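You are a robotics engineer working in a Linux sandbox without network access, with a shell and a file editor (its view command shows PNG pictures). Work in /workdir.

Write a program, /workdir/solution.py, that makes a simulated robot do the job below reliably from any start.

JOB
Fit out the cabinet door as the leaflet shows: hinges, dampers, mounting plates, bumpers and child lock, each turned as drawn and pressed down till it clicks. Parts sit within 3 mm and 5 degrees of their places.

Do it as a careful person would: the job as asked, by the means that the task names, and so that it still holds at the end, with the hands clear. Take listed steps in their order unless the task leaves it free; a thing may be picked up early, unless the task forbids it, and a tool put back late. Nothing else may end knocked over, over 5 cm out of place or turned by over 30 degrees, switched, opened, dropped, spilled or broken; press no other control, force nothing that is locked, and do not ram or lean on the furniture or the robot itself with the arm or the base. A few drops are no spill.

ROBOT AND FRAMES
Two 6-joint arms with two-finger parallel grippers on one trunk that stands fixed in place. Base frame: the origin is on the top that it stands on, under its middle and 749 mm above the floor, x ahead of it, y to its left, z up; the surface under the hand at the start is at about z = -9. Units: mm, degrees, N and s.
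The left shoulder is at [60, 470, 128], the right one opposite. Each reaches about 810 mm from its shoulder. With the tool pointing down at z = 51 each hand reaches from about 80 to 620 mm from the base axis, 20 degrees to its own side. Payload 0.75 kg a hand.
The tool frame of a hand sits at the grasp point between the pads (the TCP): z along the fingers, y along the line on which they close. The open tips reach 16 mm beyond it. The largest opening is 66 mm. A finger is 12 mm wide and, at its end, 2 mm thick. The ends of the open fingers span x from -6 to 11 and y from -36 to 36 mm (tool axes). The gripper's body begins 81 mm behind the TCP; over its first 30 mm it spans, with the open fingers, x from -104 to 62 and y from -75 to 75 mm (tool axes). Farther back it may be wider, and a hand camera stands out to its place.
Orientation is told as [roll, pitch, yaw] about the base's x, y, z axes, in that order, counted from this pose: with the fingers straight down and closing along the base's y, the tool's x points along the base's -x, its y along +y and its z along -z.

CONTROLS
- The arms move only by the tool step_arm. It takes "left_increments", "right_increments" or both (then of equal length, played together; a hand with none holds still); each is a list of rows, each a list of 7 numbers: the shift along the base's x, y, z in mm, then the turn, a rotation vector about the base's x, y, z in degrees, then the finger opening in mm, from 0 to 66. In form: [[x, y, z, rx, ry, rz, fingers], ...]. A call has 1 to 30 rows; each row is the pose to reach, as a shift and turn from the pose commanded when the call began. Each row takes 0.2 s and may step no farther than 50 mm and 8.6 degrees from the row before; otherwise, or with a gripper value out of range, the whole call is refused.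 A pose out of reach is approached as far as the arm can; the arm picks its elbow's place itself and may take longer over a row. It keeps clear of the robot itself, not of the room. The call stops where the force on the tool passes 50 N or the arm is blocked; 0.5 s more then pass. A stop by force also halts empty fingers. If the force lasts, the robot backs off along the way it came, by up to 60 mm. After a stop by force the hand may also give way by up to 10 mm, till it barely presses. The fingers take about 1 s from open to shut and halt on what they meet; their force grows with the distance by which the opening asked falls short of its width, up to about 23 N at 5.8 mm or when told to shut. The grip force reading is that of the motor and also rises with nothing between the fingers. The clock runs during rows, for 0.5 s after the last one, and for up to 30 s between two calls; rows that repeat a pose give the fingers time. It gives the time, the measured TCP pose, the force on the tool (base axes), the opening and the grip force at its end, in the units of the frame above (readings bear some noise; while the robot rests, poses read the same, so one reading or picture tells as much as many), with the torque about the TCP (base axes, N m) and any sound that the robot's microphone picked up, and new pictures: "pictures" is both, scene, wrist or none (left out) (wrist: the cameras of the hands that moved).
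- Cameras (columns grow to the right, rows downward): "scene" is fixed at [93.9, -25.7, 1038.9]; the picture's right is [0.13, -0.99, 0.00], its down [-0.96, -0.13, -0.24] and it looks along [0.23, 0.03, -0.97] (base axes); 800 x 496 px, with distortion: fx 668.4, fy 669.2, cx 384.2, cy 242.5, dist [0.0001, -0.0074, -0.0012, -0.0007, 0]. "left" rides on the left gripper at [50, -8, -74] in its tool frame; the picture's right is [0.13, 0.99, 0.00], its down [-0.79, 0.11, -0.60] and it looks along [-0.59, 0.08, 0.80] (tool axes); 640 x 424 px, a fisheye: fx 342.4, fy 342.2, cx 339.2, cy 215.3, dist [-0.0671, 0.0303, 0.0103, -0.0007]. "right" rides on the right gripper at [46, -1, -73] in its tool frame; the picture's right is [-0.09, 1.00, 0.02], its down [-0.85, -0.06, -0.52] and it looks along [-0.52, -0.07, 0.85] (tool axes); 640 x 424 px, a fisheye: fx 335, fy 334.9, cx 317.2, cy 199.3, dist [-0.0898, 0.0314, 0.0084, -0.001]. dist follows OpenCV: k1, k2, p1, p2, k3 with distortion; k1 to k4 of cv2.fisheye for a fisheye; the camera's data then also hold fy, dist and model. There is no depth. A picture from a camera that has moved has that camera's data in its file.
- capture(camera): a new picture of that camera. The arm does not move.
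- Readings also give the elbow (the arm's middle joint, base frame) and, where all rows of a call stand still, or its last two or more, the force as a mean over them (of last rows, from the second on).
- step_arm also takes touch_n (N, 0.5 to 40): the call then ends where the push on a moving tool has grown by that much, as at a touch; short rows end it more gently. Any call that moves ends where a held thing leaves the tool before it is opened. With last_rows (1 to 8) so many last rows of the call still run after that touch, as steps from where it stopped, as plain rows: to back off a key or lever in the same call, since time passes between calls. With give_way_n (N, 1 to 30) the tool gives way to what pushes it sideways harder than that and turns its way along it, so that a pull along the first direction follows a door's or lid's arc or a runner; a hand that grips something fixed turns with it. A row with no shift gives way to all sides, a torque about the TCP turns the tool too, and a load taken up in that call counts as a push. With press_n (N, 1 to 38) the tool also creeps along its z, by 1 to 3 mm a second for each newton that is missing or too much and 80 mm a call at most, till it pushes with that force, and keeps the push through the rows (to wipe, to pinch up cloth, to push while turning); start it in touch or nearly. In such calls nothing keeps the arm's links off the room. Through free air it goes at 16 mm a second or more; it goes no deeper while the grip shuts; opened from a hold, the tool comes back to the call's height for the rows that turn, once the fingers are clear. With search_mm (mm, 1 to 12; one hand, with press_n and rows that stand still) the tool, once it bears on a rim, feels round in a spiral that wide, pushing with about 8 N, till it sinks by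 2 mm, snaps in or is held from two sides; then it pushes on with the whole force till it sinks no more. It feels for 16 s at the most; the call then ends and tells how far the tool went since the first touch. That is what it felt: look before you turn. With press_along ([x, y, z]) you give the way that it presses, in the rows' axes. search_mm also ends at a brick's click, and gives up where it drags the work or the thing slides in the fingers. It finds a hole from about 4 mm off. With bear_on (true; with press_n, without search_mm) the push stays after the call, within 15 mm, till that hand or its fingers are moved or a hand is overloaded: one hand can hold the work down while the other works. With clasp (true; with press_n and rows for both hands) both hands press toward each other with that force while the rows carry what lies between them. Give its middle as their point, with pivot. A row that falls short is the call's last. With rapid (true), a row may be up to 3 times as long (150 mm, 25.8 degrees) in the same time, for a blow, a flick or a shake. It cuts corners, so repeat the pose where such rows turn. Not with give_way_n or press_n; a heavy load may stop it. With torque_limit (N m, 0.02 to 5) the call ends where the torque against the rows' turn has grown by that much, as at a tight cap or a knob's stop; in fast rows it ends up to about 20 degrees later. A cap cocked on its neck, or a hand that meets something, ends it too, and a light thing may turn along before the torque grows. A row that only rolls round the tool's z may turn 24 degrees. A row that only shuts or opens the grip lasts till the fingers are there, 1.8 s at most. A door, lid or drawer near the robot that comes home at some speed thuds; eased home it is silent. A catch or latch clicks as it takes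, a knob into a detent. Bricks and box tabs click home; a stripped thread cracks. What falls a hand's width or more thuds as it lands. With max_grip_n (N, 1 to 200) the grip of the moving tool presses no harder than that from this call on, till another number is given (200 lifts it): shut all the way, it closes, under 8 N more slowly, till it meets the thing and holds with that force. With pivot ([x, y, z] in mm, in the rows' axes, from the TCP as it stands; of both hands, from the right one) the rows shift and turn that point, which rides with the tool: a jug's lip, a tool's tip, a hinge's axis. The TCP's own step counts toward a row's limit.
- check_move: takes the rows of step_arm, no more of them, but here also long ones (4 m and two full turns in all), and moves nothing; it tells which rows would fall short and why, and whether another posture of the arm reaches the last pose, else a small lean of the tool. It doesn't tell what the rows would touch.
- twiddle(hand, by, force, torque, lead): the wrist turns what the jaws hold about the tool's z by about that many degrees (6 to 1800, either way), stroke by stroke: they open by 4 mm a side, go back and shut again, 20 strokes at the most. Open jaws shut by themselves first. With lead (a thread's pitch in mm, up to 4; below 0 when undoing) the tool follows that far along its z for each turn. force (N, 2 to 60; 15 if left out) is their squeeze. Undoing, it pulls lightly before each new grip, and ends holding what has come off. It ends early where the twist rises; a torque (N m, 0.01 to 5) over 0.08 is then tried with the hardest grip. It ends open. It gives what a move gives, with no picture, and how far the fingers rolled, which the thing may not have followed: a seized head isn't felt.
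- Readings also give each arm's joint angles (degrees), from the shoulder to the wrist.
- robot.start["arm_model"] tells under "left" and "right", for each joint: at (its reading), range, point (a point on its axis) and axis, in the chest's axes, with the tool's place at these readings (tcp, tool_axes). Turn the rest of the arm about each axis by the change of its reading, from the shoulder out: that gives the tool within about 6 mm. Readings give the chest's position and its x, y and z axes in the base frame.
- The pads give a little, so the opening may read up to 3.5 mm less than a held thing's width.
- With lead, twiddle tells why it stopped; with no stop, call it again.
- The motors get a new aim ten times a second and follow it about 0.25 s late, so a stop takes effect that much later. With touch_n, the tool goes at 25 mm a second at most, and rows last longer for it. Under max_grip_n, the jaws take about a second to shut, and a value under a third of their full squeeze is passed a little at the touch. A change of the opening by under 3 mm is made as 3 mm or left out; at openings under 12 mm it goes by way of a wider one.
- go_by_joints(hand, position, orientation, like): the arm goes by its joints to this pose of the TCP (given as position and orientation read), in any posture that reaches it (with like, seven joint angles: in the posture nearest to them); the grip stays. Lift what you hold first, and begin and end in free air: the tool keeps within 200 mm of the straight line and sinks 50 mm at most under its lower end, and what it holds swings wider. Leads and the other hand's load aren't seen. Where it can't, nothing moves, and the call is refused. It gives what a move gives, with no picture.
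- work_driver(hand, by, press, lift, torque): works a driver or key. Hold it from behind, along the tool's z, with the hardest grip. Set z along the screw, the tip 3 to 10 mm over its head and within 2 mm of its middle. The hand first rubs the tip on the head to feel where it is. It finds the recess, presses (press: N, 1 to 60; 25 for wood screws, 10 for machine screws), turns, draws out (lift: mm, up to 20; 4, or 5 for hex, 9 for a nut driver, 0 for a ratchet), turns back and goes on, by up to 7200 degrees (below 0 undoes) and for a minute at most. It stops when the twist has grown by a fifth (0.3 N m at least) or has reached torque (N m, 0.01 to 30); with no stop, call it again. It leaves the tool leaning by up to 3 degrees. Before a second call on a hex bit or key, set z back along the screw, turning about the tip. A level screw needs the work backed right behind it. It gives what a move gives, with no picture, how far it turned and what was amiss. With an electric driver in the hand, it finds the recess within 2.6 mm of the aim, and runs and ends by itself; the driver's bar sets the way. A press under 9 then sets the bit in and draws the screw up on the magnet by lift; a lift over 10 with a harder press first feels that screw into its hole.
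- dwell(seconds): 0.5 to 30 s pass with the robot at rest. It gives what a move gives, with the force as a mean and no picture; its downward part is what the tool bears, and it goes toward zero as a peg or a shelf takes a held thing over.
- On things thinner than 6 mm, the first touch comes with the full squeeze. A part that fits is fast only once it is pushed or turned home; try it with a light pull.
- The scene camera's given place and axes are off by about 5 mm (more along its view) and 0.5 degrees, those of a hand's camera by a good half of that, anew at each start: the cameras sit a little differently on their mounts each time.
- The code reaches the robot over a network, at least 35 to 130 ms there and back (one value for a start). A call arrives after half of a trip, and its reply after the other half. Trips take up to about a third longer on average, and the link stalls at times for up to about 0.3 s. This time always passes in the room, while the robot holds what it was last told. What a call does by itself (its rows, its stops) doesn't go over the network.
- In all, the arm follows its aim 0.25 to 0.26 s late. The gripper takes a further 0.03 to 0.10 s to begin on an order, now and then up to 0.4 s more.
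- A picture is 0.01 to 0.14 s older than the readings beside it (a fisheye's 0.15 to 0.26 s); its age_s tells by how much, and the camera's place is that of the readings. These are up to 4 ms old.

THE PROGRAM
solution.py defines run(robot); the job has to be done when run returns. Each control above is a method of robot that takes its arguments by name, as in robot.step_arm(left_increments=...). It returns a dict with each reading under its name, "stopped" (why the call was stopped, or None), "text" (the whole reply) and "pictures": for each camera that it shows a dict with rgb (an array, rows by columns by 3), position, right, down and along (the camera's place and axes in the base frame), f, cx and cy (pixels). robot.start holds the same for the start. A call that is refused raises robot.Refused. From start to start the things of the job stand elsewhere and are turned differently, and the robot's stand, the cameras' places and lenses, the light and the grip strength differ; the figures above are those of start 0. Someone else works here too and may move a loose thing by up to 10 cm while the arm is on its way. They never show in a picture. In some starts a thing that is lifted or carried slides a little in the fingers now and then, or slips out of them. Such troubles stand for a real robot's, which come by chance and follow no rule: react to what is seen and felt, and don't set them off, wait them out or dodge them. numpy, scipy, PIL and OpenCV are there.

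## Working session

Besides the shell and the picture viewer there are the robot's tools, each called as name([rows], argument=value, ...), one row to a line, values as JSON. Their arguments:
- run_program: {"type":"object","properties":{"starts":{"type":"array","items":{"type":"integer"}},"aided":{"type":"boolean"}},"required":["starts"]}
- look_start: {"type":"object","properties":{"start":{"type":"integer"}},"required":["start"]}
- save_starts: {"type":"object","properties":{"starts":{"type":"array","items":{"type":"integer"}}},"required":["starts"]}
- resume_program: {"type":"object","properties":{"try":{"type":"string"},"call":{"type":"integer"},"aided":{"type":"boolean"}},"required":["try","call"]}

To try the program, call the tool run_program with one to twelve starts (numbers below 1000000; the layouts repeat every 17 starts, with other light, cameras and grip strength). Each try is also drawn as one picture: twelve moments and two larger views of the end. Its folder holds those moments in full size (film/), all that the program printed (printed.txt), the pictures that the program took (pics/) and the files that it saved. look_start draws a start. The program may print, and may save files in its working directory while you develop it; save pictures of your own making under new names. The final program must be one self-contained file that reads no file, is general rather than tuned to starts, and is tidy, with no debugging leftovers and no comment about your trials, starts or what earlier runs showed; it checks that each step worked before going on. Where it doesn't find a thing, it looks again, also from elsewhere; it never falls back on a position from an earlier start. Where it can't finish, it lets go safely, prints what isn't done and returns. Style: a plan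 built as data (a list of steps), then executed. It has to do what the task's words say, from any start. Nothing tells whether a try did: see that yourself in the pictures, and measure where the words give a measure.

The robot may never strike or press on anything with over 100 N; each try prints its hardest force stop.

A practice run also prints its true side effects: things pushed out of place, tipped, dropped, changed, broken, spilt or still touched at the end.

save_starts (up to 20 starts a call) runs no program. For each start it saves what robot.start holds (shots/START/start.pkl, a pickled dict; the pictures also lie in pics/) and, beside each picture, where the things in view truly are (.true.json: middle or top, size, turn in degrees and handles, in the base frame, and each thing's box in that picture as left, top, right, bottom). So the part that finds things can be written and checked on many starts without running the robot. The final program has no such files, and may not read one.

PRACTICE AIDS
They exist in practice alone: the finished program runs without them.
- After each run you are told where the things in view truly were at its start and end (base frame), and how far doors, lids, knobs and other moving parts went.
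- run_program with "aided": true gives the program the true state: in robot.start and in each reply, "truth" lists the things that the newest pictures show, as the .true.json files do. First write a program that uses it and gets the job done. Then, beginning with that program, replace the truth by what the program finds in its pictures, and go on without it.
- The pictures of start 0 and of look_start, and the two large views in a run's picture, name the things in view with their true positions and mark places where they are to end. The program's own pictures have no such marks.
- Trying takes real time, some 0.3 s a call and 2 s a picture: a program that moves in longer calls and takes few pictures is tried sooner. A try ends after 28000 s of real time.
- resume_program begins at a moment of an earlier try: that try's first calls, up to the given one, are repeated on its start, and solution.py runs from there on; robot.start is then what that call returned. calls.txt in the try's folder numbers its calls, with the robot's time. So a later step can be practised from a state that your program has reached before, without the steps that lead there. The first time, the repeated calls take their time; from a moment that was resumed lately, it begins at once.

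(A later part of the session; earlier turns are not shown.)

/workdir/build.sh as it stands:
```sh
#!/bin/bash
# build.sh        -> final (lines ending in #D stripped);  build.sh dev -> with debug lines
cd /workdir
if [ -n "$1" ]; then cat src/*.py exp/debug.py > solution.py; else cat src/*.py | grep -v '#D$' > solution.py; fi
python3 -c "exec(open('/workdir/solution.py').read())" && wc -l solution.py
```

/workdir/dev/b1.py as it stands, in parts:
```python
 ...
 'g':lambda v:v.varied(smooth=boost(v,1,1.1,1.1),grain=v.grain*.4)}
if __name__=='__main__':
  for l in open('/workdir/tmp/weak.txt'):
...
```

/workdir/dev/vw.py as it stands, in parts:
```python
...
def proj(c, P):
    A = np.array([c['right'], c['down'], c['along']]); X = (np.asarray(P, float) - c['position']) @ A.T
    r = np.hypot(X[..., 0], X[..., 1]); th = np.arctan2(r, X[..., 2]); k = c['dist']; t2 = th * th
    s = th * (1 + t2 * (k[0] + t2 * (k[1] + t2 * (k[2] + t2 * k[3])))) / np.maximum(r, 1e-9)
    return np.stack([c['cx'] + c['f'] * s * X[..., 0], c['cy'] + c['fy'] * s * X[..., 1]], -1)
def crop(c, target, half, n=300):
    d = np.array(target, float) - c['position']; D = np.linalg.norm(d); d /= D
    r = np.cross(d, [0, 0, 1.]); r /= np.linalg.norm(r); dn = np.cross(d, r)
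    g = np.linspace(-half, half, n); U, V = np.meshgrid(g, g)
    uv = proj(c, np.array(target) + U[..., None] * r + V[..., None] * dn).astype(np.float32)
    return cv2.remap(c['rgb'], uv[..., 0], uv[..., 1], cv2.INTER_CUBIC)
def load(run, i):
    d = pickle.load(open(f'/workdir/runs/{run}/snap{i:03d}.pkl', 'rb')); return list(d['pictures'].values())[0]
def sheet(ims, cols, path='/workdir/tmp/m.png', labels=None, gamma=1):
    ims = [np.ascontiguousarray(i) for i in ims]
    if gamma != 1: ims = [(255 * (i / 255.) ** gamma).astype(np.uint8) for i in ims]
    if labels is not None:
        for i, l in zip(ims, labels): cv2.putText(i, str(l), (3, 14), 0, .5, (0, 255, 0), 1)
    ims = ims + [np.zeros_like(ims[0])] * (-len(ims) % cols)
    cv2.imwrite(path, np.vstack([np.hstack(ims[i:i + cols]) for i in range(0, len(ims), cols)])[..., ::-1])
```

View /workdir/runs/026_start306/film.png

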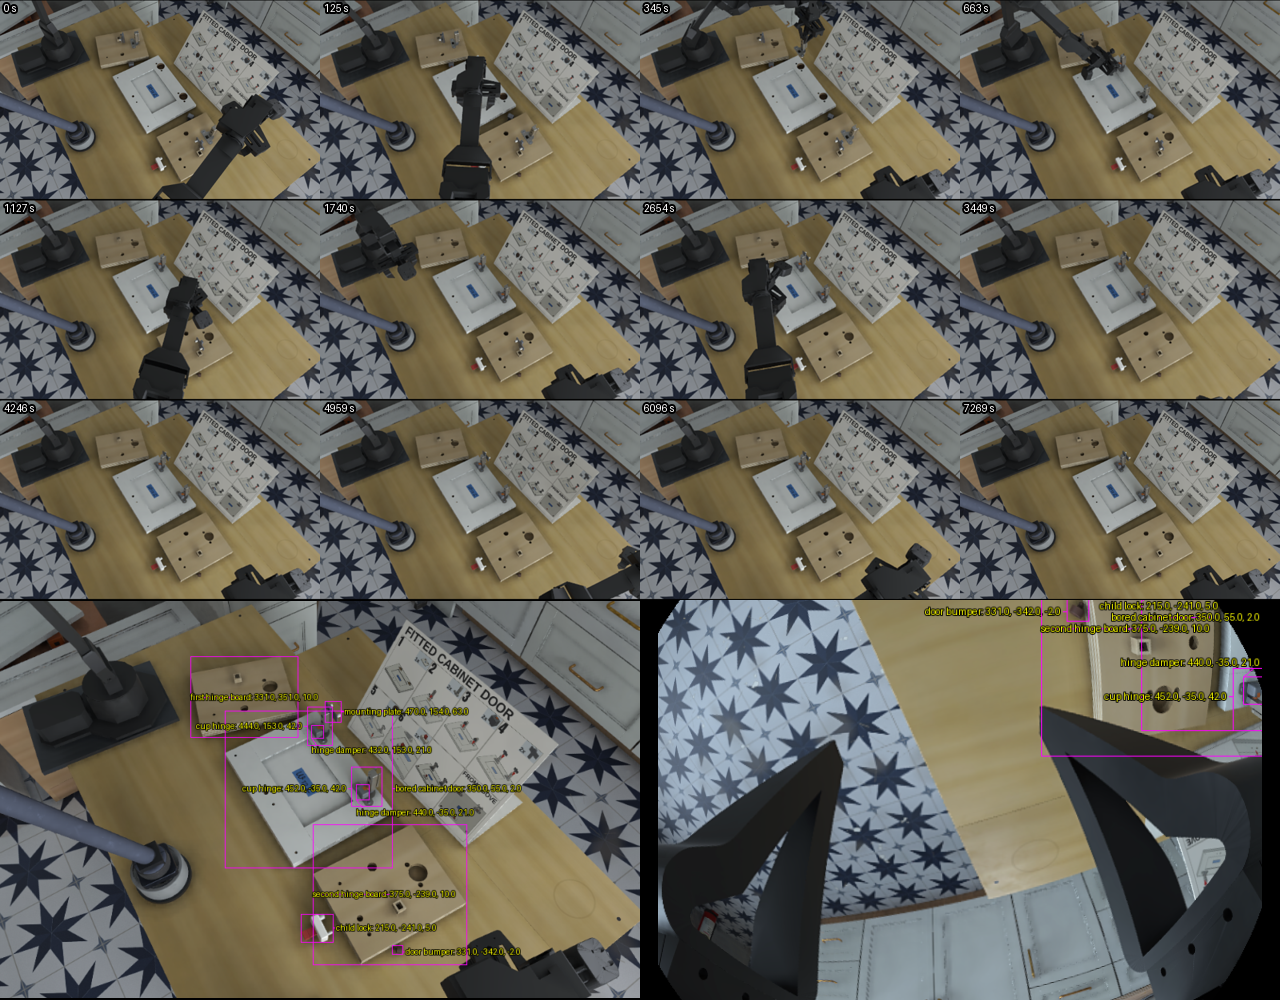

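View /workdir/runs/026_start303/film.png

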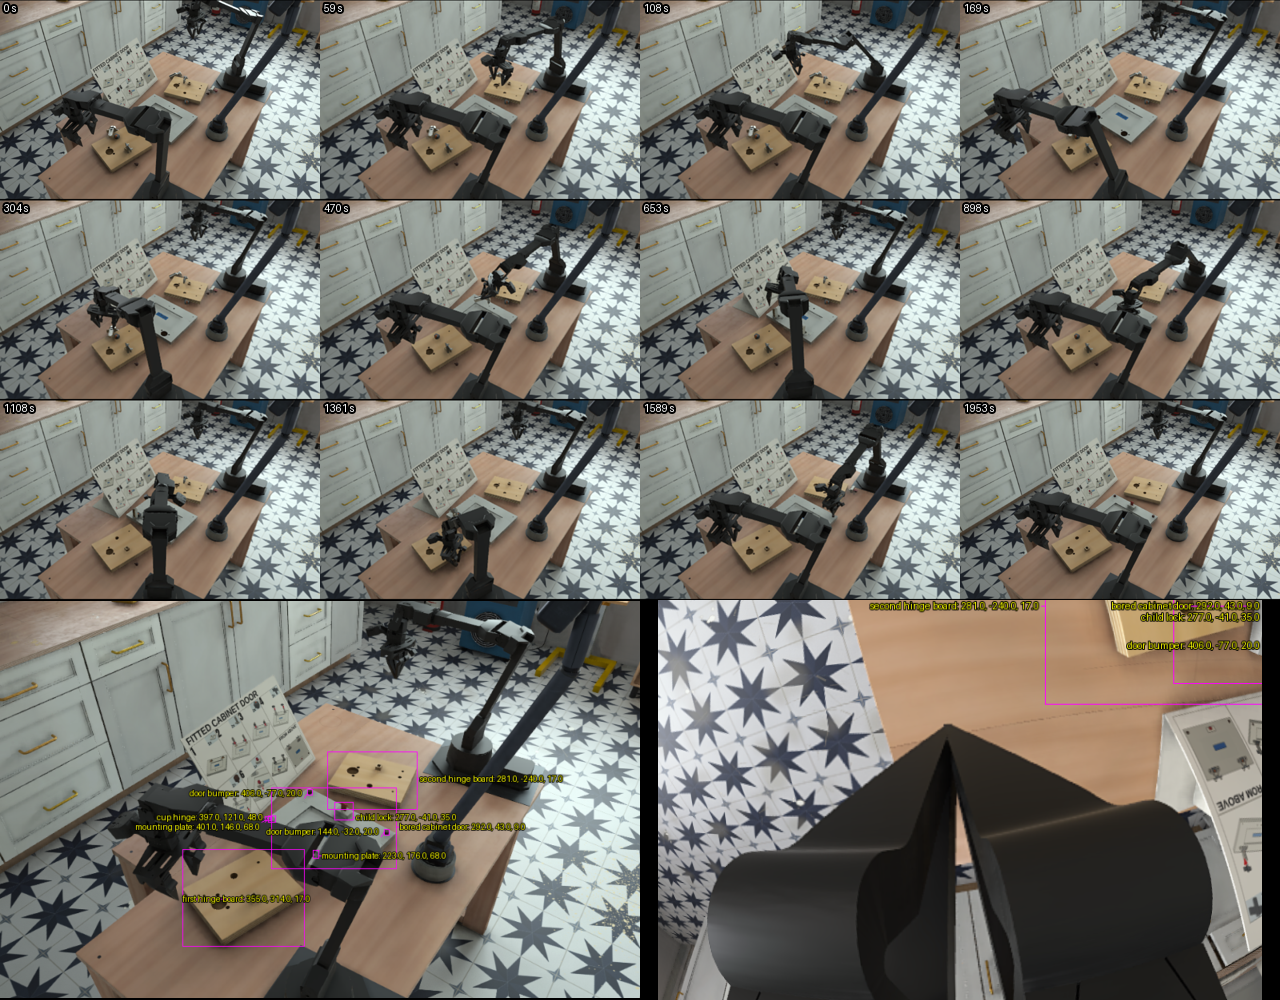

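```bash
cd /workdir; ls runs/026_start306 runs/026_start306/film; ls runs/026_start306/pics | wc -l; ls runs/026_start306/pics | head -5; head -5 runs/026_start306/calls.txt | cut -c1-250; grep -n "left the tool" runs/026_start306/calls.txt | cut -c1-300; df -h . | tail -1
```

```text
runs/026_start306:
calls.txt
film
film.png
pics
printed.txt
solution.py

runs/026_start306/film:
00_0s.png
01_125s.png
02_345s.png
03_663s.png
04_1127s.png
05_1740s.png
06_2654s.png
07_3449s.png
08_4246s.png
09_4959s.png
10_6096s.png
11_7269s.png
2432
000_left.json
000_left.png
000_right.json
000_right.png
000_scene.json
1 2.3 s step_arm
2 4.0 s step_arm
3 4.8 s go_by_joints
4 5.6 s go_by_joints
5 9.4 s step_arm
/dev/vda        252G   11G   71G  14% /
```

```bash
cd /workdir && grep -v "step_arm$\|dwell$\|capture$" runs/026_start306/calls.txt | head; cat runs/026_start306/printed.txt | head -5; ls runs/026_start306/pics | sed -n 6,14p; cat runs/026_start306/pics/$(ls runs/026_start306/pics | grep json | sed -n 10p); ls runs/026_start303/pics | grep png | sort -n | tail -8; sed -n 1,60p dev/lib.py
```

```text
3 4.8 s go_by_joints
4 5.6 s go_by_joints
681 992.6 s go_by_joints
fit the first mounting plate: the left arm stopped: stopped in row 25 (left hand): the held thing left the tool; the commanded pose is now the measured one
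fit the first mounting plate: the plate has slipped out of the left hand
fit the first mounting plate: the plate has slid in the fingers
fit the second mounting plate: the plate is not where it was
fit the second mounting plate: no plate is to be seen
000_scene.png
008_left.json
008_left.png
012_left.json
012_left.png
015_left.json
015_left.png
020_left.json
020_left.png
{"position": [418.6, 200.4, 224.0], "right": [0.2861, -0.8019, 0.5245], "down": [-0.7805, 0.1225, 0.613], "along": [-0.5558, -0.5848, -0.5909], "f": 326.7, "cx": 302.8, "cy": 212.2, "fy": 326.6, "dist": [-0.06, 0.0195, 0.0086, -0.0013], "model": "fisheye", "age_s": 0.167}1313_left.png
1317_left.png
1344_right.png
1347_right.png
1351_right.png
1354_right.png
1357_right.png
1361_right.png
import glob, pickle, json, time, sys
for _f in sorted(glob.glob('/workdir/src/*.py')) + ['/workdir/exp/debug.py']:
    exec(compile(open(_f).read(), _f, 'exec'))
from vw import sheet
np.set_printoptions(precision=2, suppress=True, linewidth=170)
def snap(run, i): return pickle.load(open(f'/workdir/runs/{run}/snap{i:03d}.pkl', 'rb'))
def campose(c): 
    return pose(Rotation.from_matrix(np.array([c['right'], c['down'], c['along']]).T).as_matrix(), c['position'])
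def ortho(v, T, x, y, res=2):
    U, V = np.meshgrid(np.arange(x[0], x[1], 1 / res), np.arange(y[1], y[0], -1 / res))
    uv = v.project(apply(T, np.stack([U, V, 0 * U], -1))).astype(np.float32)
    return cv2.remap(v.rgb, uv, None, cv2.INTER_CUBIC)
def overlay(v, items, n=400, around=None, half=None, gamma=.7):
    P = []
    for sh, T in items:
        idx, pts, c = sh.outline(apply(inverse(T), v.eye)); W = apply(T, pts); P.append(v.project(W[v.sees(W)]))
    if around is None:
        A = v.project(apply(items[0][1], items[0][0].corners))
        around = (A.min(0) + A.max(0)) / 2; half = half or (A.max(0) - A.min(0)).max() * .62
    k = n / (2 * half); M = np.array([[k, 0, n / 2 - k * around[0]], [0, k, n / 2 - k * around[1]]])
    im = cv2.warpAffine(v.rgb, M, (n, n), flags=cv2.INTER_CUBIC); im = (255 * (im / 255.) ** gamma).astype(np.uint8)
    for p, col in zip(P, [(0, 255, 0), (0, 200, 255), (255, 255, 0), (255, 0, 255)] * 9):
        for q in p @ M[:, :2].T + M[:, 2]: cv2.circle(im, tuple(int(a) for a in (q * 16).round()), 8, col, -1, cv2.LINE_AA, 4)
    return im
def full(v, items, n=640): return overlay(v, items, n, (320, 212), 320)[int(n * 108 / 640):int(n * 532 / 640)]
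def toolpose(st, h): return pose(Rotation.from_euler('xyz', st[h + '_orientation'], degrees=True).as_matrix() @ np.diag([-1., 1, -1]), st[h + '_position'])
def grid(im, x, y, res, step=10):
    for a in range(int(np.ceil(x[0] / step)) * step, x[1], step): cv2.line(im, (int((a - x[0]) * res), 0), (int((a - x[0]) * res), 9999), (0, 255, 0) if a == 0 else (90, 140, 90), 1)
    for a in range(int(np.ceil(y[0] / step)) * step, y[1], step): cv2.line(im, (0, int((y[1] - a) * res)), (9999, int((y[1] - a) * res)), (0, 255, 0) if a == 0 else (90, 140, 90), 1)
    return im
```

```bash
cd /workdir && cat dev/vw.py; sed -n 660,684p runs/026_start306/calls.txt | tr '\n' ';'; echo; ls runs/026_start306/pics | grep png | sort -n | awk -F_ '$1>670 && $1<760' | tr '\n' ' '; grep -c capture runs/026_start306/calls.txt; head -681 runs/026_start306/calls.txt | grep -c capture
```

```text
import numpy as np, cv2, pickle
def proj(c, P):
    A = np.array([c['right'], c['down'], c['along']]); X = (np.asarray(P, float) - c['position']) @ A.T
    r = np.hypot(X[..., 0], X[..., 1]); th = np.arctan2(r, X[..., 2]); k = c['dist']; t2 = th * th
    s = th * (1 + t2 * (k[0] + t2 * (k[1] + t2 * (k[2] + t2 * k[3])))) / np.maximum(r, 1e-9)
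    return np.stack([c['cx'] + c['f'] * s * X[..., 0], c['cy'] + c['fy'] * s * X[..., 1]], -1)
def crop(c, target, half, n=300):
    d = np.array(target, float) - c['position']; D = np.linalg.norm(d); d /= D
    r = np.cross(d, [0, 0, 1.]); r /= np.linalg.norm(r); dn = np.cross(d, r)
    g = np.linspace(-half, half, n); U, V = np.meshgrid(g, g)
    uv = proj(c, np.array(target) + U[..., None] * r + V[..., None] * dn).astype(np.float32)
    return cv2.remap(c['rgb'], uv[..., 0], uv[..., 1], cv2.INTER_CUBIC)
def load(run, i):
    d = pickle.load(open(f'/workdir/runs/{run}/snap{i:03d}.pkl', 'rb')); return list(d['pictures'].values())[0]
def sheet(ims, cols, path='/workdir/tmp/m.png', labels=None, gamma=1):
    ims = [np.ascontiguousarray(i) for i in ims]
    if gamma != 1: ims = [(255 * (i / 255.) ** gamma).astype(np.uint8) for i in ims]
    if labels is not None:
        for i, l in zip(ims, labels): cv2.putText(i, str(l), (3, 14), 0, .5, (0, 255, 0), 1)
    ims = ims + [np.zeros_like(ims[0])] * (-len(ims) % cols)
    cv2.imwrite(path, np.vstack([np.hstack(ims[i:i + cols]) for i in range(0, len(ims), cols)])[..., ::-1])
660 965.4 s step_arm;661 966.5 s dwell;662 966.5 s capture;663 967.3 s step_arm;664 968.4 s dwell;665 969.5 s dwell;666 969.5 s capture;667 970.5 s step_arm;668 971.5 s step_arm;669 972.4 s step_arm;670 973.4 s step_arm;671 974.4 s step_arm;672 975.3 s step_arm;673 976.3 s step_arm;674 978.0 s step_arm;675 979.9 s step_arm;676 981.0 s dwell;677 981.0 s capture;678 988.8 s step_arm;679 989.8 s dwell;680 991.8 s step_arm;681 992.6 s go_by_joints;682 993.6 s dwell;683 993.7 s capture;684 997.1 s step_arm;
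671_right.png 674_right.png 698_left.png 701_left.png 705_left.png 708_left.png 713_left.png 717_left.png 728_left.png 734_left.png 737_left.png 740_left.png 743_left.png 746_left.png 749_left.png 753_left.png 756_left.png 759_left.png 1213
134
```

```bash
cd /workdir && cat > dev/pv.py <<'EOF'
"""pv.py RUN x y z half [from_call to_call] : crops of the program's own pictures that look at a point"""
import sys, glob, json, os, numpy as np, cv2
from vw import *
def pics(run):
    calls = [l.split() for l in open(f'/workdir/runs/{run}/calls.txt')]
    caps = [(int(c[0]), float(c[1])) for c in calls if c[-1] == 'capture']
    files = sorted((f for f in glob.glob(f'/workdir/runs/{run}/pics/*.json') if not os.path.basename(f).startswith('000_')), key=lambda f: int(os.path.basename(f).split('_')[0]))
    return [dict(json.load(open(f)), file=f[:-4] + 'png', call=c, t=t) for (c, t), f in zip(caps, files)]
def rgb(c):
    c['rgb'] = cv2.imread(c['file'])[..., ::-1].copy(); return c
if __name__ == '__main__':
    run = sys.argv[1]; P = np.array(sys.argv[2:5], float); half = float(sys.argv[5]); a, b = (int(x) for x in (sys.argv[6:8] or (0, 99999)))
    L = []
    for c in pics(run):
        uv = proj(c, P)
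        if a <= c['call'] <= b and 30 < uv[0] < 610 and 20 < uv[1] < 260 and all(np.linalg.norm(np.subtract(c['position'], o['position'])) > 25 for o in L): L.append(c)
    L = sorted(L, key=lambda c: np.linalg.norm(c['position'] - P))[:int(os.environ.get('N', 12))]
    sheet([crop(rgb(c), P, half) for c in L], 4, labels=['%d %s' % (c['call'], np.round(c['position']).astype(int)) for c in L], gamma=.7)
EOF
cd dev && N=16 python3 pv.py 026_start306 572 128 2 130 679 1400
```

```text
(no output)
```

View /workdir/tmp/m.png

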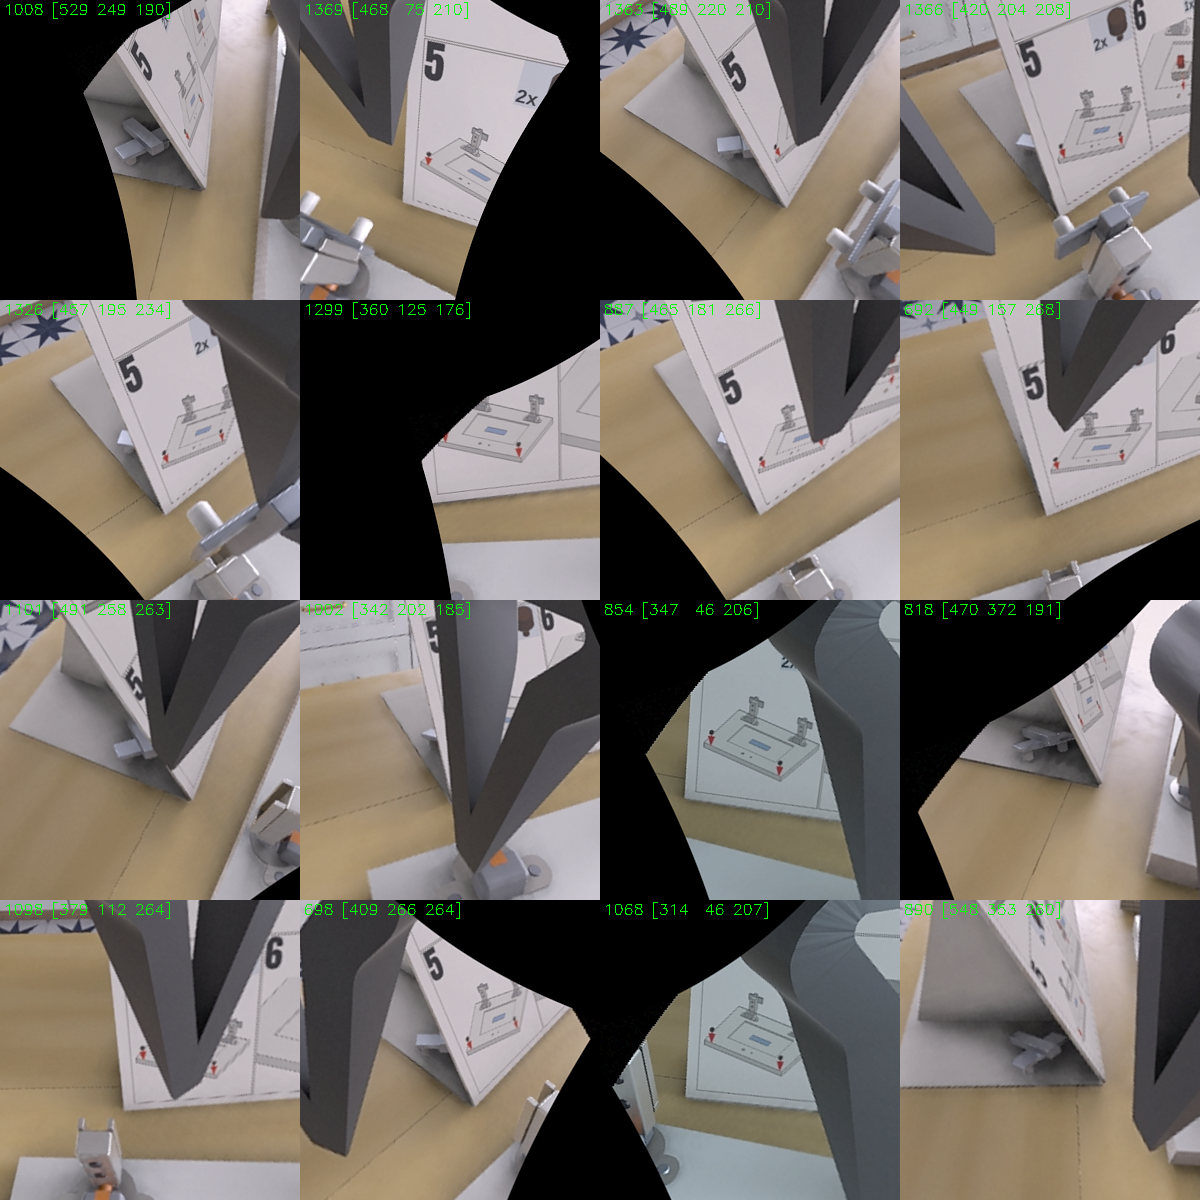

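```bash
cd /workdir/dev && python3 - <<'EOF'
from pv import *
P = pics('026_start306')
L = [c for c in P if 655 <= c['call'] <= 690]
for c in L: print(c['call'], c['t'], c['position'], c['along'], c['file'][-14:])
sheet([rgb(c)['rgb'] for c in L[:6]], 2, labels=[c['call'] for c in L], gamma=.7)
EOF
```

```text
655 949.8 [277.2, 336.0, 190.2] [0.5712, 0.3281, -0.7524] s/705_left.png
658 954.3 [278.4, 327.0, 198.0] [0.261, 0.3661, -0.8933] s/708_left.png
662 966.5 [364.4, 385.6, 209.2] [-0.1518, -0.4417, -0.8842] s/713_left.png
666 969.5 [365.4, 384.8, 192.5] [-0.1527, -0.4431, -0.8833] s/717_left.png
677 981.0 [366.4, 390.6, 195.6] [-0.1555, -0.4463, -0.8813] s/728_left.png
683 993.7 [374.4, 215.0, 307.8] [0.6455, 0.2019, -0.7366] s/734_left.png
686 998.2 [117.6, -28.1, 260.3] [0.5915, -0.1678, -0.7887] s/737_left.png
689 1001.4 [305.6, 32.8, 261.2] [0.6122, 0.073, -0.7873] s/740_left.png
```

View /workdir/tmp/m.png

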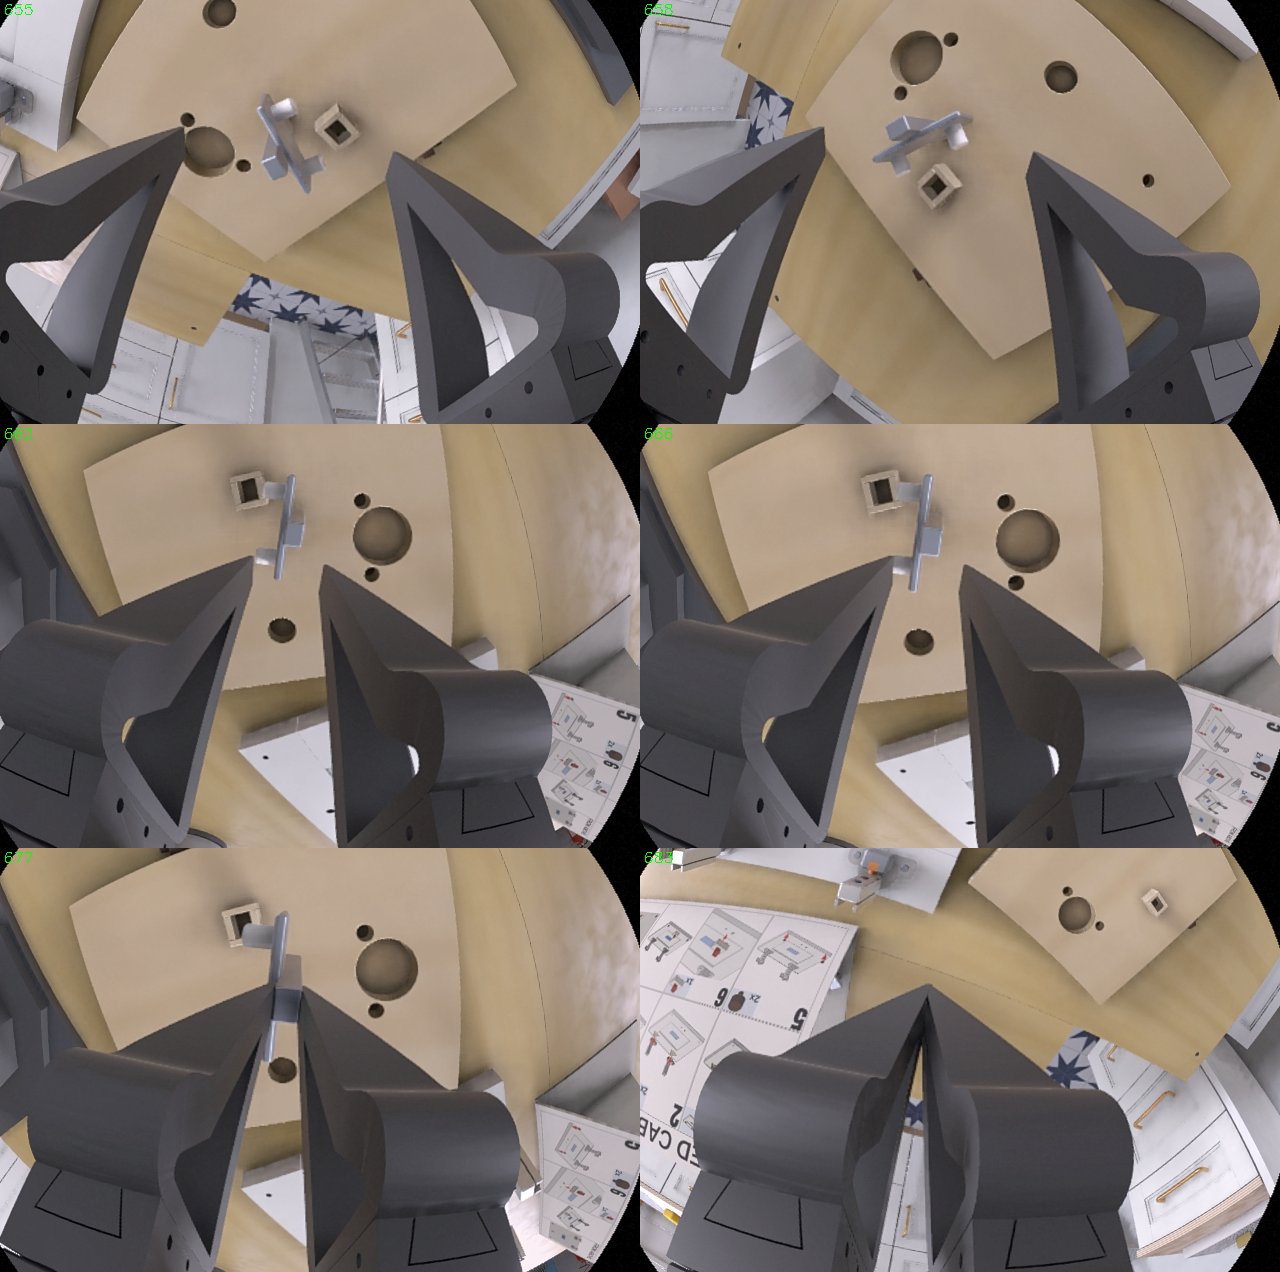

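```bash
cd /workdir/dev && N=4 python3 pv.py 026_start303 216 140 40 60 700 1400 && cp ../tmp/m.png ../tmp/a.png && N=4 python3 pv.py 026_start303 395 110 40 60 700 1400 && python3 -c "
import cv2, numpy as np
cv2.imwrite('../tmp/m.png', np.vstack([cv2.imread('../tmp/a.png'), cv2.imread('../tmp/m.png')]))"
```

```text
(no output)
```

View /workdir/tmp/m.png

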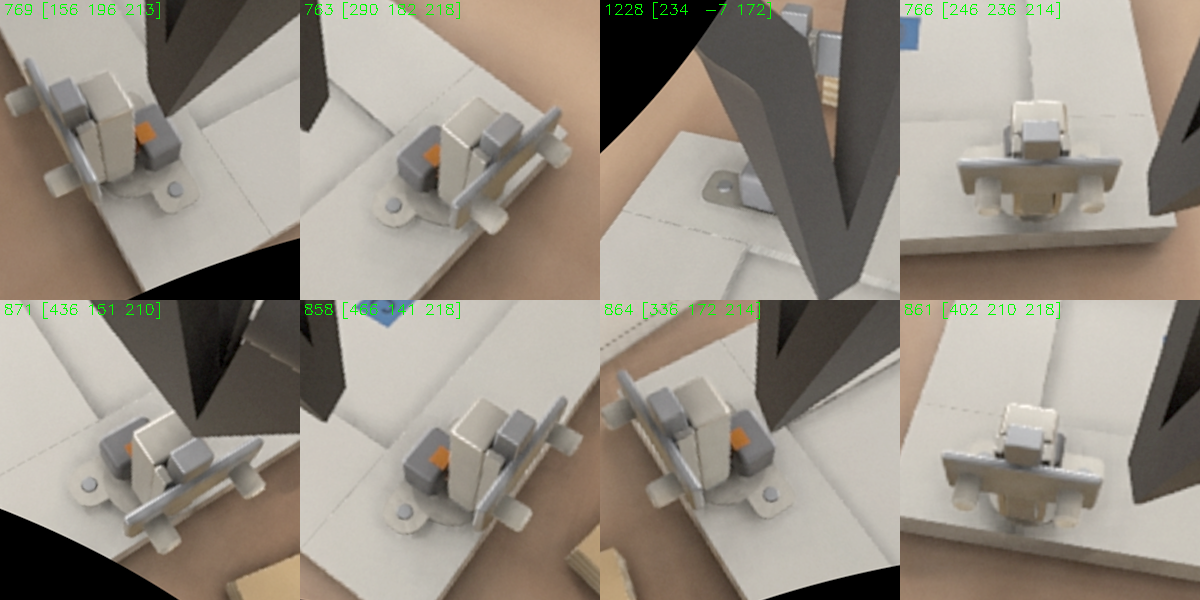

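```bash
cd /workdir && cp solution.py tmp/final_v6.py && ./build.sh dev
```

```text
2395 solution.py
```

run_program(starts=[308,309,310,311,312,313,314,315])

```text
start 308: the program ran to its end; ended at 1750 s after 1229 calls; force stops 0; side effects: none; picture: runs/027_start308/film.png
truly, at the start (base frame, mm): bored cabinet door middle [273.0, -39.0, 1.0], turned 86.0 degrees; cup hinge middle [378.0, 245.0, 43.0], turned -102.0 degrees; cup hinge middle [356.0, -301.0, 43.0], turned -91.0 degrees; hinge damper middle [254.0, 146.0, 1.0], turned 90.0 degrees; hinge damper middle [424.0, -268.0, 1.0], turned 88.0 degrees; mounting plate middle [315.0, 315.0, 41.0], turned -107.0 degrees; mounting plate middle [300.0, -338.0, 41.0], turned 91.0 degrees; door bumper middle [227.0, 225.0, 15.0], turned 117.0 degrees; door bumper middle [213.0, -247.0, 15.0], turned 149.0 degrees; child lock middle [211.0, -338.0, 30.0], turned -91.0 degrees; second hinge board middle [288.0, -299.0, 9.0], turned -91.0 degrees; first hinge board middle [312.0, 259.0, 9.0], turned -102.0 degrees; door leaflet middle [557.0, -181.0, 115.0], turned -96.0 degrees
truly, at the end (base frame, mm): bored cabinet door middle [271.0, -39.0, 1.0], turned 86.0 degrees; cup hinge middle [182.0, 59.0, 40.0], turned 86.0 degrees; cup hinge middle [169.0, -123.0, 40.0], turned 86.0 degrees; hinge damper middle [193.0, 58.0, 20.0], turned 86.0 degrees; hinge damper middle [180.0, -124.0, 20.0], turned 85.0 degrees; mounting plate middle [157.0, 61.0, 61.0], turned 88.0 degrees; mounting plate middle [144.0, -122.0, 61.0], turned 88.0 degrees; door bumper middle [380.0, 88.0, 12.0], turned -124.0 degrees; door bumper middle [361.0, -179.0, 12.0], turned 115.0 degrees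; child lock middle [357.0, -45.0, 27.0], turned 86.0 degrees; second hinge board middle [288.0, -299.0, 9.0], turned -91.0 degrees; first hinge board middle [311.0, 260.0, 9.0], turned -102.0 degrees; door leaflet middle [557.0, -181.0, 115.0], turned -96.0 degrees
The door is fitted out.

start 309: the program ran to its end; ended at 2132 s after 1507 calls; force stops 0; side effects: none; picture: runs/027_start309/film.png
truly, at the start (base frame, mm): bored cabinet door middle [313.0, 44.0, 4.0], turned -3.0 degrees; cup hinge middle [387.0, 293.0, 46.0], turned -103.0 degrees; cup hinge middle [357.0, -221.0, 46.0], turned -82.0 degrees; hinge damper middle [242.0, 212.0, 6.0], turned 106.0 degrees; hinge damper middle [231.0, -378.0, 3.0], turned -63.0 degrees; mounting plate middle [348.0, 340.0, 44.0], turned 51.0 degrees; mounting plate middle [307.0, -258.0, 44.0], turned 108.0 degrees; door bumper middle [236.0, 276.0, 18.0], turned -75.0 degrees; door bumper middle [216.0, -136.0, 1.0], turned -166.0 degrees; child lock middle [181.0, -380.0, 7.0], turned 148.0 degrees; second hinge board middle [290.0, -228.0, 12.0], turned -84.0 degrees; first hinge board middle [322.0, 308.0, 12.0], turned -103.0 degrees
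truly, at the end (base frame, mm): bored cabinet door middle [312.0, 43.0, 4.0], turned -2.0 degrees; cup hinge middle [407.0, 134.0, 43.0], turned -2.0 degrees; cup hinge middle [226.0, 141.0, 43.0], turned -2.0 degrees; hinge damper middle [407.0, 123.0, 23.0], turned -1.0 degrees; hinge damper middle [225.0, 130.0, 23.0], turned -4.0 degrees; mounting plate middle [408.0, 159.0, 63.0], turned -1.0 degrees; mounting plate middle [227.0, 167.0, 63.0], turned -2.0 degrees; door bumper middle [175.0, -51.0, 15.0], turned 6.0 degrees; door bumper middle [442.0, -62.0, 15.0], turned -75.0 degrees; child lock middle [309.0, -43.0, 30.0], turned -3.0 degrees; first hinge board middle [320.0, 309.0, 12.0], turned -104.0 degrees; second hinge board middle [290.0, -228.0, 12.0], turned -84.0 degrees
fit the second hinge: the hinge has slid in the fingers
fit the first mounting plate: the right arm stopped: stopped in row 9 (right hand): the held thing left the tool; the commanded pose is now the measured one
fit the first mounting plate: the plate has slipped out of the right hand
fit the first mounting plate: the right arm stopped: stopped in row 8 (right hand): the held thing left the tool; the commanded pose is now the measured one
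fit the first mounting plate: the plate has slipped out of the right hand
fit the child lock: the lock has slid in the fingers
The door is fitted out.

start 310: the program ran to its end; ended at 2201 s after 1441 calls; force stops 0; side effects: none; picture: runs/027_start310/film.png
truly, at the start (base frame, mm): bored cabinet door middle [320.0, 14.0, 4.0], turned -88.0 degrees; cup hinge middle [337.0, 267.0, 44.0], turned -90.0 degrees; cup hinge middle [379.0, -280.0, 44.0], turned -90.0 degrees; hinge damper middle [372.0, 417.0, 2.0], turned -178.0 degrees; hinge damper middle [364.0, -175.0, 4.0], turned 160.0 degrees; mounting plate middle [283.0, 317.0, 42.0], turned 93.0 degrees; mounting plate middle [299.0, -339.0, 42.0], turned 73.0 degrees; door bumper middle [199.0, 220.0, 17.0], turned -66.0 degrees; door bumper middle [241.0, -232.0, 17.0], turned -24.0 degrees; child lock middle [314.0, -389.0, 10.0], turned -2.0 degrees; first hinge board middle [272.0, 268.0, 11.0], turned -90.0 degrees; second hinge board middle [314.0, -280.0, 11.0], turned -90.0 degrees
truly, at the end (base frame, mm): bored cabinet door middle [320.0, 14.0, 4.0], turned -88.0 degrees; cup hinge middle [407.0, 105.0, 41.0], turned -87.0 degrees; cup hinge middle [415.0, -70.0, 41.0], turned -88.0 degrees; hinge damper middle [397.0, 104.0, 22.0], turned -87.0 degrees; hinge damper middle [404.0, -70.0, 22.0], turned -87.0 degrees; mounting plate middle [431.0, 106.0, 61.0], turned -88.0 degrees; mounting plate middle [439.0, -69.0, 61.0], turned -88.0 degrees; door bumper middle [219.0, 137.0, 15.0], turned -19.0 degrees; door bumper middle [231.0, -118.0, 15.0], turned -160.0 degrees; child lock middle [238.0, 10.0, 29.0], turned -87.0 degrees; second hinge board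 middle [314.0, -281.0, 11.0], turned -90.0 degrees; first hinge board middle [271.0, 269.0, 11.0], turned -91.0 degrees
The door is fitted out.

start 311: the program ran to its end; ended at 1888 s after 1260 calls; force stops 0; side effects: none; picture: runs/027_start311/film.png
truly, at the start (base frame, mm): bored cabinet door middle [379.0, 40.0, 3.0], turned -90.0 degrees; cup hinge middle [466.0, 365.0, 47.0], turned -82.0 degrees; cup hinge middle [432.0, -236.0, 47.0], turned -94.0 degrees; hinge damper middle [420.0, 214.0, 4.0], turned 91.0 degrees; hinge damper middle [361.0, -138.0, 32.0], turned 35.0 degrees; mounting plate middle [400.0, 388.0, 46.0], turned 78.0 degrees; mounting plate middle [369.0, -273.0, 46.0], turned 82.0 degrees; door bumper middle [523.0, 431.0, 0.0], turned 81.0 degrees; door bumper middle [489.0, -308.0, 0.0], turned 132.0 degrees; child lock middle [233.0, -376.0, 6.0], turned -38.0 degrees; second hinge board middle [360.0, -234.0, 12.0], turned -92.0 degrees; door leaflet middle [627.0, -59.0, 115.0], turned -93.0 degrees; first hinge board middle [395.0, 355.0, 12.0], turned -82.0 degrees
truly, at the end (base frame, mm): bored cabinet door middle [379.0, 40.0, 3.0], turned -90.0 degrees; cup hinge middle [480.0, 136.0, 44.0], turned -90.0 degrees; cup hinge middle [480.0, -57.0, 44.0], turned -91.0 degrees; hinge damper middle [468.0, 136.0, 23.0], turned -90.0 degrees; hinge damper middle [468.0, -57.0, 23.0], turned -91.0 degrees; mounting plate middle [507.0, 136.0, 66.0], turned -91.0 degrees; mounting plate middle [507.0, -57.0, 66.0], turned -91.0 degrees; door bumper middle [274.0, 181.0, 15.0], turned 43.0 degrees; door bumper middle [274.0, -102.0, 15.0], turned -55.0 degrees; child lock middle [288.0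, 40.0, 31.0], turned -90.0 degrees; first hinge board middle [395.0, 355.0, 12.0], turned -82.0 degrees; second hinge board middle [359.0, -234.0, 12.0], turned -92.0 degrees
fit the first damper: the damper has slid in the fingers
The door is fitted out.

start 312: the program ran to its end; ended at 2020 s after 1407 calls; force stops 0; side effects: none; picture: runs/027_start312/film.png
truly, at the start (base frame, mm): bored cabinet door middle [350.0, 85.0, 4.0], turned -82.0 degrees; cup hinge middle [406.0, 355.0, 45.0], turned -85.0 degrees; cup hinge middle [453.0, -193.0, 45.0], turned -87.0 degrees; hinge damper middle [183.0, 290.0, 7.0], turned -69.0 degrees; hinge damper middle [246.0, -308.0, 5.0], turned 112.0 degrees; mounting plate middle [319.0, 408.0, 44.0], turned 72.0 degrees; mounting plate middle [396.0, -226.0, 44.0], turned 96.0 degrees; door bumper middle [362.0, 453.0, 0.0], turned 69.0 degrees; door bumper middle [410.0, -90.0, 0.0], turned 82.0 degrees; child lock middle [499.0, -277.0, 32.0], turned -123.0 degrees; second hinge board middle [386.0, -198.0, 11.0], turned -85.0 degrees; first hinge board middle [338.0, 350.0, 11.0], turned -85.0 degrees
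truly, at the end (base frame, mm): bored cabinet door middle [350.0, 85.0, 4.0], turned -82.0 degrees; cup hinge middle [430.0, 188.0, 42.0], turned -82.0 degrees; cup hinge middle [456.0, 9.0, 42.0], turned -82.0 degrees; hinge damper middle [420.0, 187.0, 22.0], turned -81.0 degrees; hinge damper middle [446.0, 7.0, 22.0], turned -82.0 degrees; mounting plate middle [455.0, 192.0, 63.0], turned -81.0 degrees; mounting plate middle [481.0, 13.0, 63.0], turned -82.0 degrees; door bumper middle [233.0, 202.0, 15.0], turned -126.0 degrees; door bumper middle [271.0, -61.0, 15.0], turned -100.0 degrees; child lock middle [265.0, 73.0, 30.0], turned -81.0 degrees; first hinge board middle [338.0, 350.0, 11.0], turned -85.0 degrees; second hinge board middle [386.0, -199.0, 11.0], turned -85.0 degrees
fit the second hinge: the hinge has slid in the fingers
The door is fitted out.

start 313: the program ran to its end; ended at 2012 s after 1337 calls; force stops 0; side effects: none; picture: runs/027_start313/film.png
truly, at the start (base frame, mm): bored cabinet door middle [345.0, 52.0, 2.0], turned -85.0 degrees; cup hinge middle [253.0, 416.0, 15.0], turned -29.0 degrees; cup hinge middle [449.0, -217.0, 45.0], turned -83.0 degrees; hinge damper middle [402.0, 224.0, 18.0], turned 8.0 degrees; hinge damper middle [366.0, -174.0, 22.0], turned 174.0 degrees; mounting plate middle [277.0, 362.0, 44.0], turned 98.0 degrees; mounting plate middle [383.0, -245.0, 44.0], turned 106.0 degrees; door bumper middle [451.0, 312.0, -2.0], turned -174.0 degrees; door bumper middle [438.0, -108.0, -1.0], turned -111.0 degrees; child lock middle [304.0, -279.0, 32.0], turned -83.0 degrees; second hinge board middle [378.0, -226.0, 10.0], turned -83.0 degrees; door leaflet middle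 [616.0, 60.0, 115.0], turned -86.0 degrees; first hinge board middle [309.0, 316.0, 10.0], turned -82.0 degrees
truly, at the end (base frame, mm): bored cabinet door middle [345.0, 52.0, 2.0], turned -85.0 degrees; cup hinge middle [437.0, 156.0, 42.0], turned -86.0 degrees; cup hinge middle [453.0, -35.0, 42.0], turned -85.0 degrees; hinge damper middle [425.0, 155.0, 21.0], turned -85.0 degrees; hinge damper middle [441.0, -36.0, 21.0], turned -85.0 degrees; mounting plate middle [464.0, 158.0, 64.0], turned -85.0 degrees; mounting plate middle [480.0, -33.0, 64.0], turned -85.0 degrees; door bumper middle [229.0, 183.0, 13.0], turned -19.0 degrees; door bumper middle [253.0, -97.0, 13.0], turned -50.0 degrees; child lock middle [255.0, 44.0, 29.0], turned -85.0 degrees; first hinge board middle [309.0, 316.0, 10.0], turned -82.0 degrees; second hinge board middle [378.0, -226.0, 10.0], turned -83.0 degrees
fit the second hinge: the right arm stopped: stopped in row 8 (right hand): the held thing left the tool; the commanded pose is now the measured one
fit the second hinge: the hinge has slipped out of the right hand
fit the second hinge: the hinge has slid in the fingers
fit the second hinge: the hinge has slid in the fingers
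The door is fitted out.

start 314: the program ran to its end; ended at 2069 s after 1402 calls; force stops 0; side effects: none; picture: runs/027_start314/film.png
truly, at the start (base frame, mm): bored cabinet door middle [377.0, 76.0, 4.0], turned -179.0 degrees; cup hinge middle [396.0, 374.0, 48.0], turned -89.0 degrees; cup hinge middle [417.0, -232.0, 48.0], turned -96.0 degrees; hinge damper middle [463.0, 349.0, 5.0], turned -2.0 degrees; hinge damper middle [349.0, -359.0, 5.0], turned -28.0 degrees; mounting plate middle [349.0, 409.0, 46.0], turned 72.0 degrees; mounting plate middle [360.0, -245.0, 46.0], turned 69.0 degrees; door bumper middle [361.0, 220.0, 1.0], turned 74.0 degrees; door bumper middle [346.0, -172.0, 16.0], turned -173.0 degrees; child lock middle [288.0, -336.0, 7.0], turned -126.0 degrees; second hinge board middle [347.0, -224.0, 12.0], turned -96.0 degrees; door leaflet middle [644.0, 11.0, 117.0], turned -90.0 degrees; first hinge board middle [325.0, 373.0, 12.0], turned -89.0 degrees
truly, at the end (base frame, mm): bored cabinet door middle [377.0, 76.0, 4.0], turned -179.0 degrees; cup hinge middle [284.0, -26.0, 45.0], turned -179.0 degrees; cup hinge middle [474.0, -22.0, 45.0], turned -179.0 degrees; hinge damper middle [474.0, -11.0, 24.0], turned -179.0 degrees; mounting plate middle [475.0, -49.0, 66.0], turned -179.0 degrees; mounting plate middle [284.0, -52.0, 66.0], turned -179.0 degrees; door bumper middle [515.0, 182.0, 16.0], turned 107.0 degrees; door bumper middle [235.0, 176.0, 16.0], turned -146.0 degrees; child lock middle [375.0, 165.0, 31.0], turned -179.0 degrees; first hinge board middle [325.0, 373.0, 12.0], turned -89.0 degrees; second hinge board middle [347.0, -224.0, 12.0], turned -96.0 degrees
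fit the second bumper: the bumper is not where it was
fit the second bumper: the bumper has slid in the fingers
The door is fitted out.

start 315: the program ran to its end; ended at 2109 s after 1394 calls; force stops 0; side effects: none; picture: runs/027_start315/film.png
truly, at the start (base frame, mm): bored cabinet door middle [334.0, 38.0, 2.0], turned -83.0 degrees; cup hinge middle [387.0, 347.0, 43.0], turned -75.0 degrees; cup hinge middle [420.0, -217.0, 43.0], turned -76.0 degrees; hinge damper middle [218.0, 421.0, 2.0], turned 66.0 degrees; hinge damper middle [463.0, -140.0, 2.0], turned -7.0 degrees; mounting plate middle [312.0, 387.0, 41.0], turned 100.0 degrees; mounting plate middle [358.0, -289.0, 41.0], turned 91.0 degrees; door bumper middle [225.0, 234.0, -2.0], turned -110.0 degrees; door bumper middle [232.0, -242.0, -2.0], turned 115.0 degrees; child lock middle [237.0, -325.0, 4.0], turned 89.0 degrees; second hinge board middle [355.0, -233.0, 9.0], turned -76.0 degrees; door leaflet middle [629.0, -6.0, 123.0], turned -85.0 degrees; first hinge board middle [322.0, 330.0, 9.0], turned -75.0 degrees
truly, at the end (base frame, mm): bored cabinet door middle [334.0, 37.0, 2.0], turned -83.0 degrees; cup hinge middle [417.0, 138.0, 40.0], turned -83.0 degrees; cup hinge middle [438.0, -41.0, 40.0], turned -84.0 degrees; hinge damper middle [406.0, 137.0, 20.0], turned -83.0 degrees; hinge damper middle [427.0, -42.0, 20.0], turned -83.0 degrees; mounting plate middle [442.0, 141.0, 61.0], turned -83.0 degrees; mounting plate middle [463.0, -38.0, 61.0], turned -84.0 degrees; door bumper middle [220.0, 157.0, 13.0], turned -123.0 degrees; door bumper middle [252.0, -106.0, 13.0], turned -40.0 degrees; child lock middle [249.0, 27.0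, 27.0], turned -83.0 degrees; first hinge board middle [322.0, 330.0, 9.0], turned -75.0 degrees; second hinge board middle [355.0, -233.0, 9.0], turned -76.0 degrees
fit the first damper: the damper has slid in the fingers
fit the first mounting plate: the plate has slid in the fingers
fit the second bumper: the bumper has slid in the fingers
fit the child lock: the lock has slid in the fingers
The door is fitted out.
```

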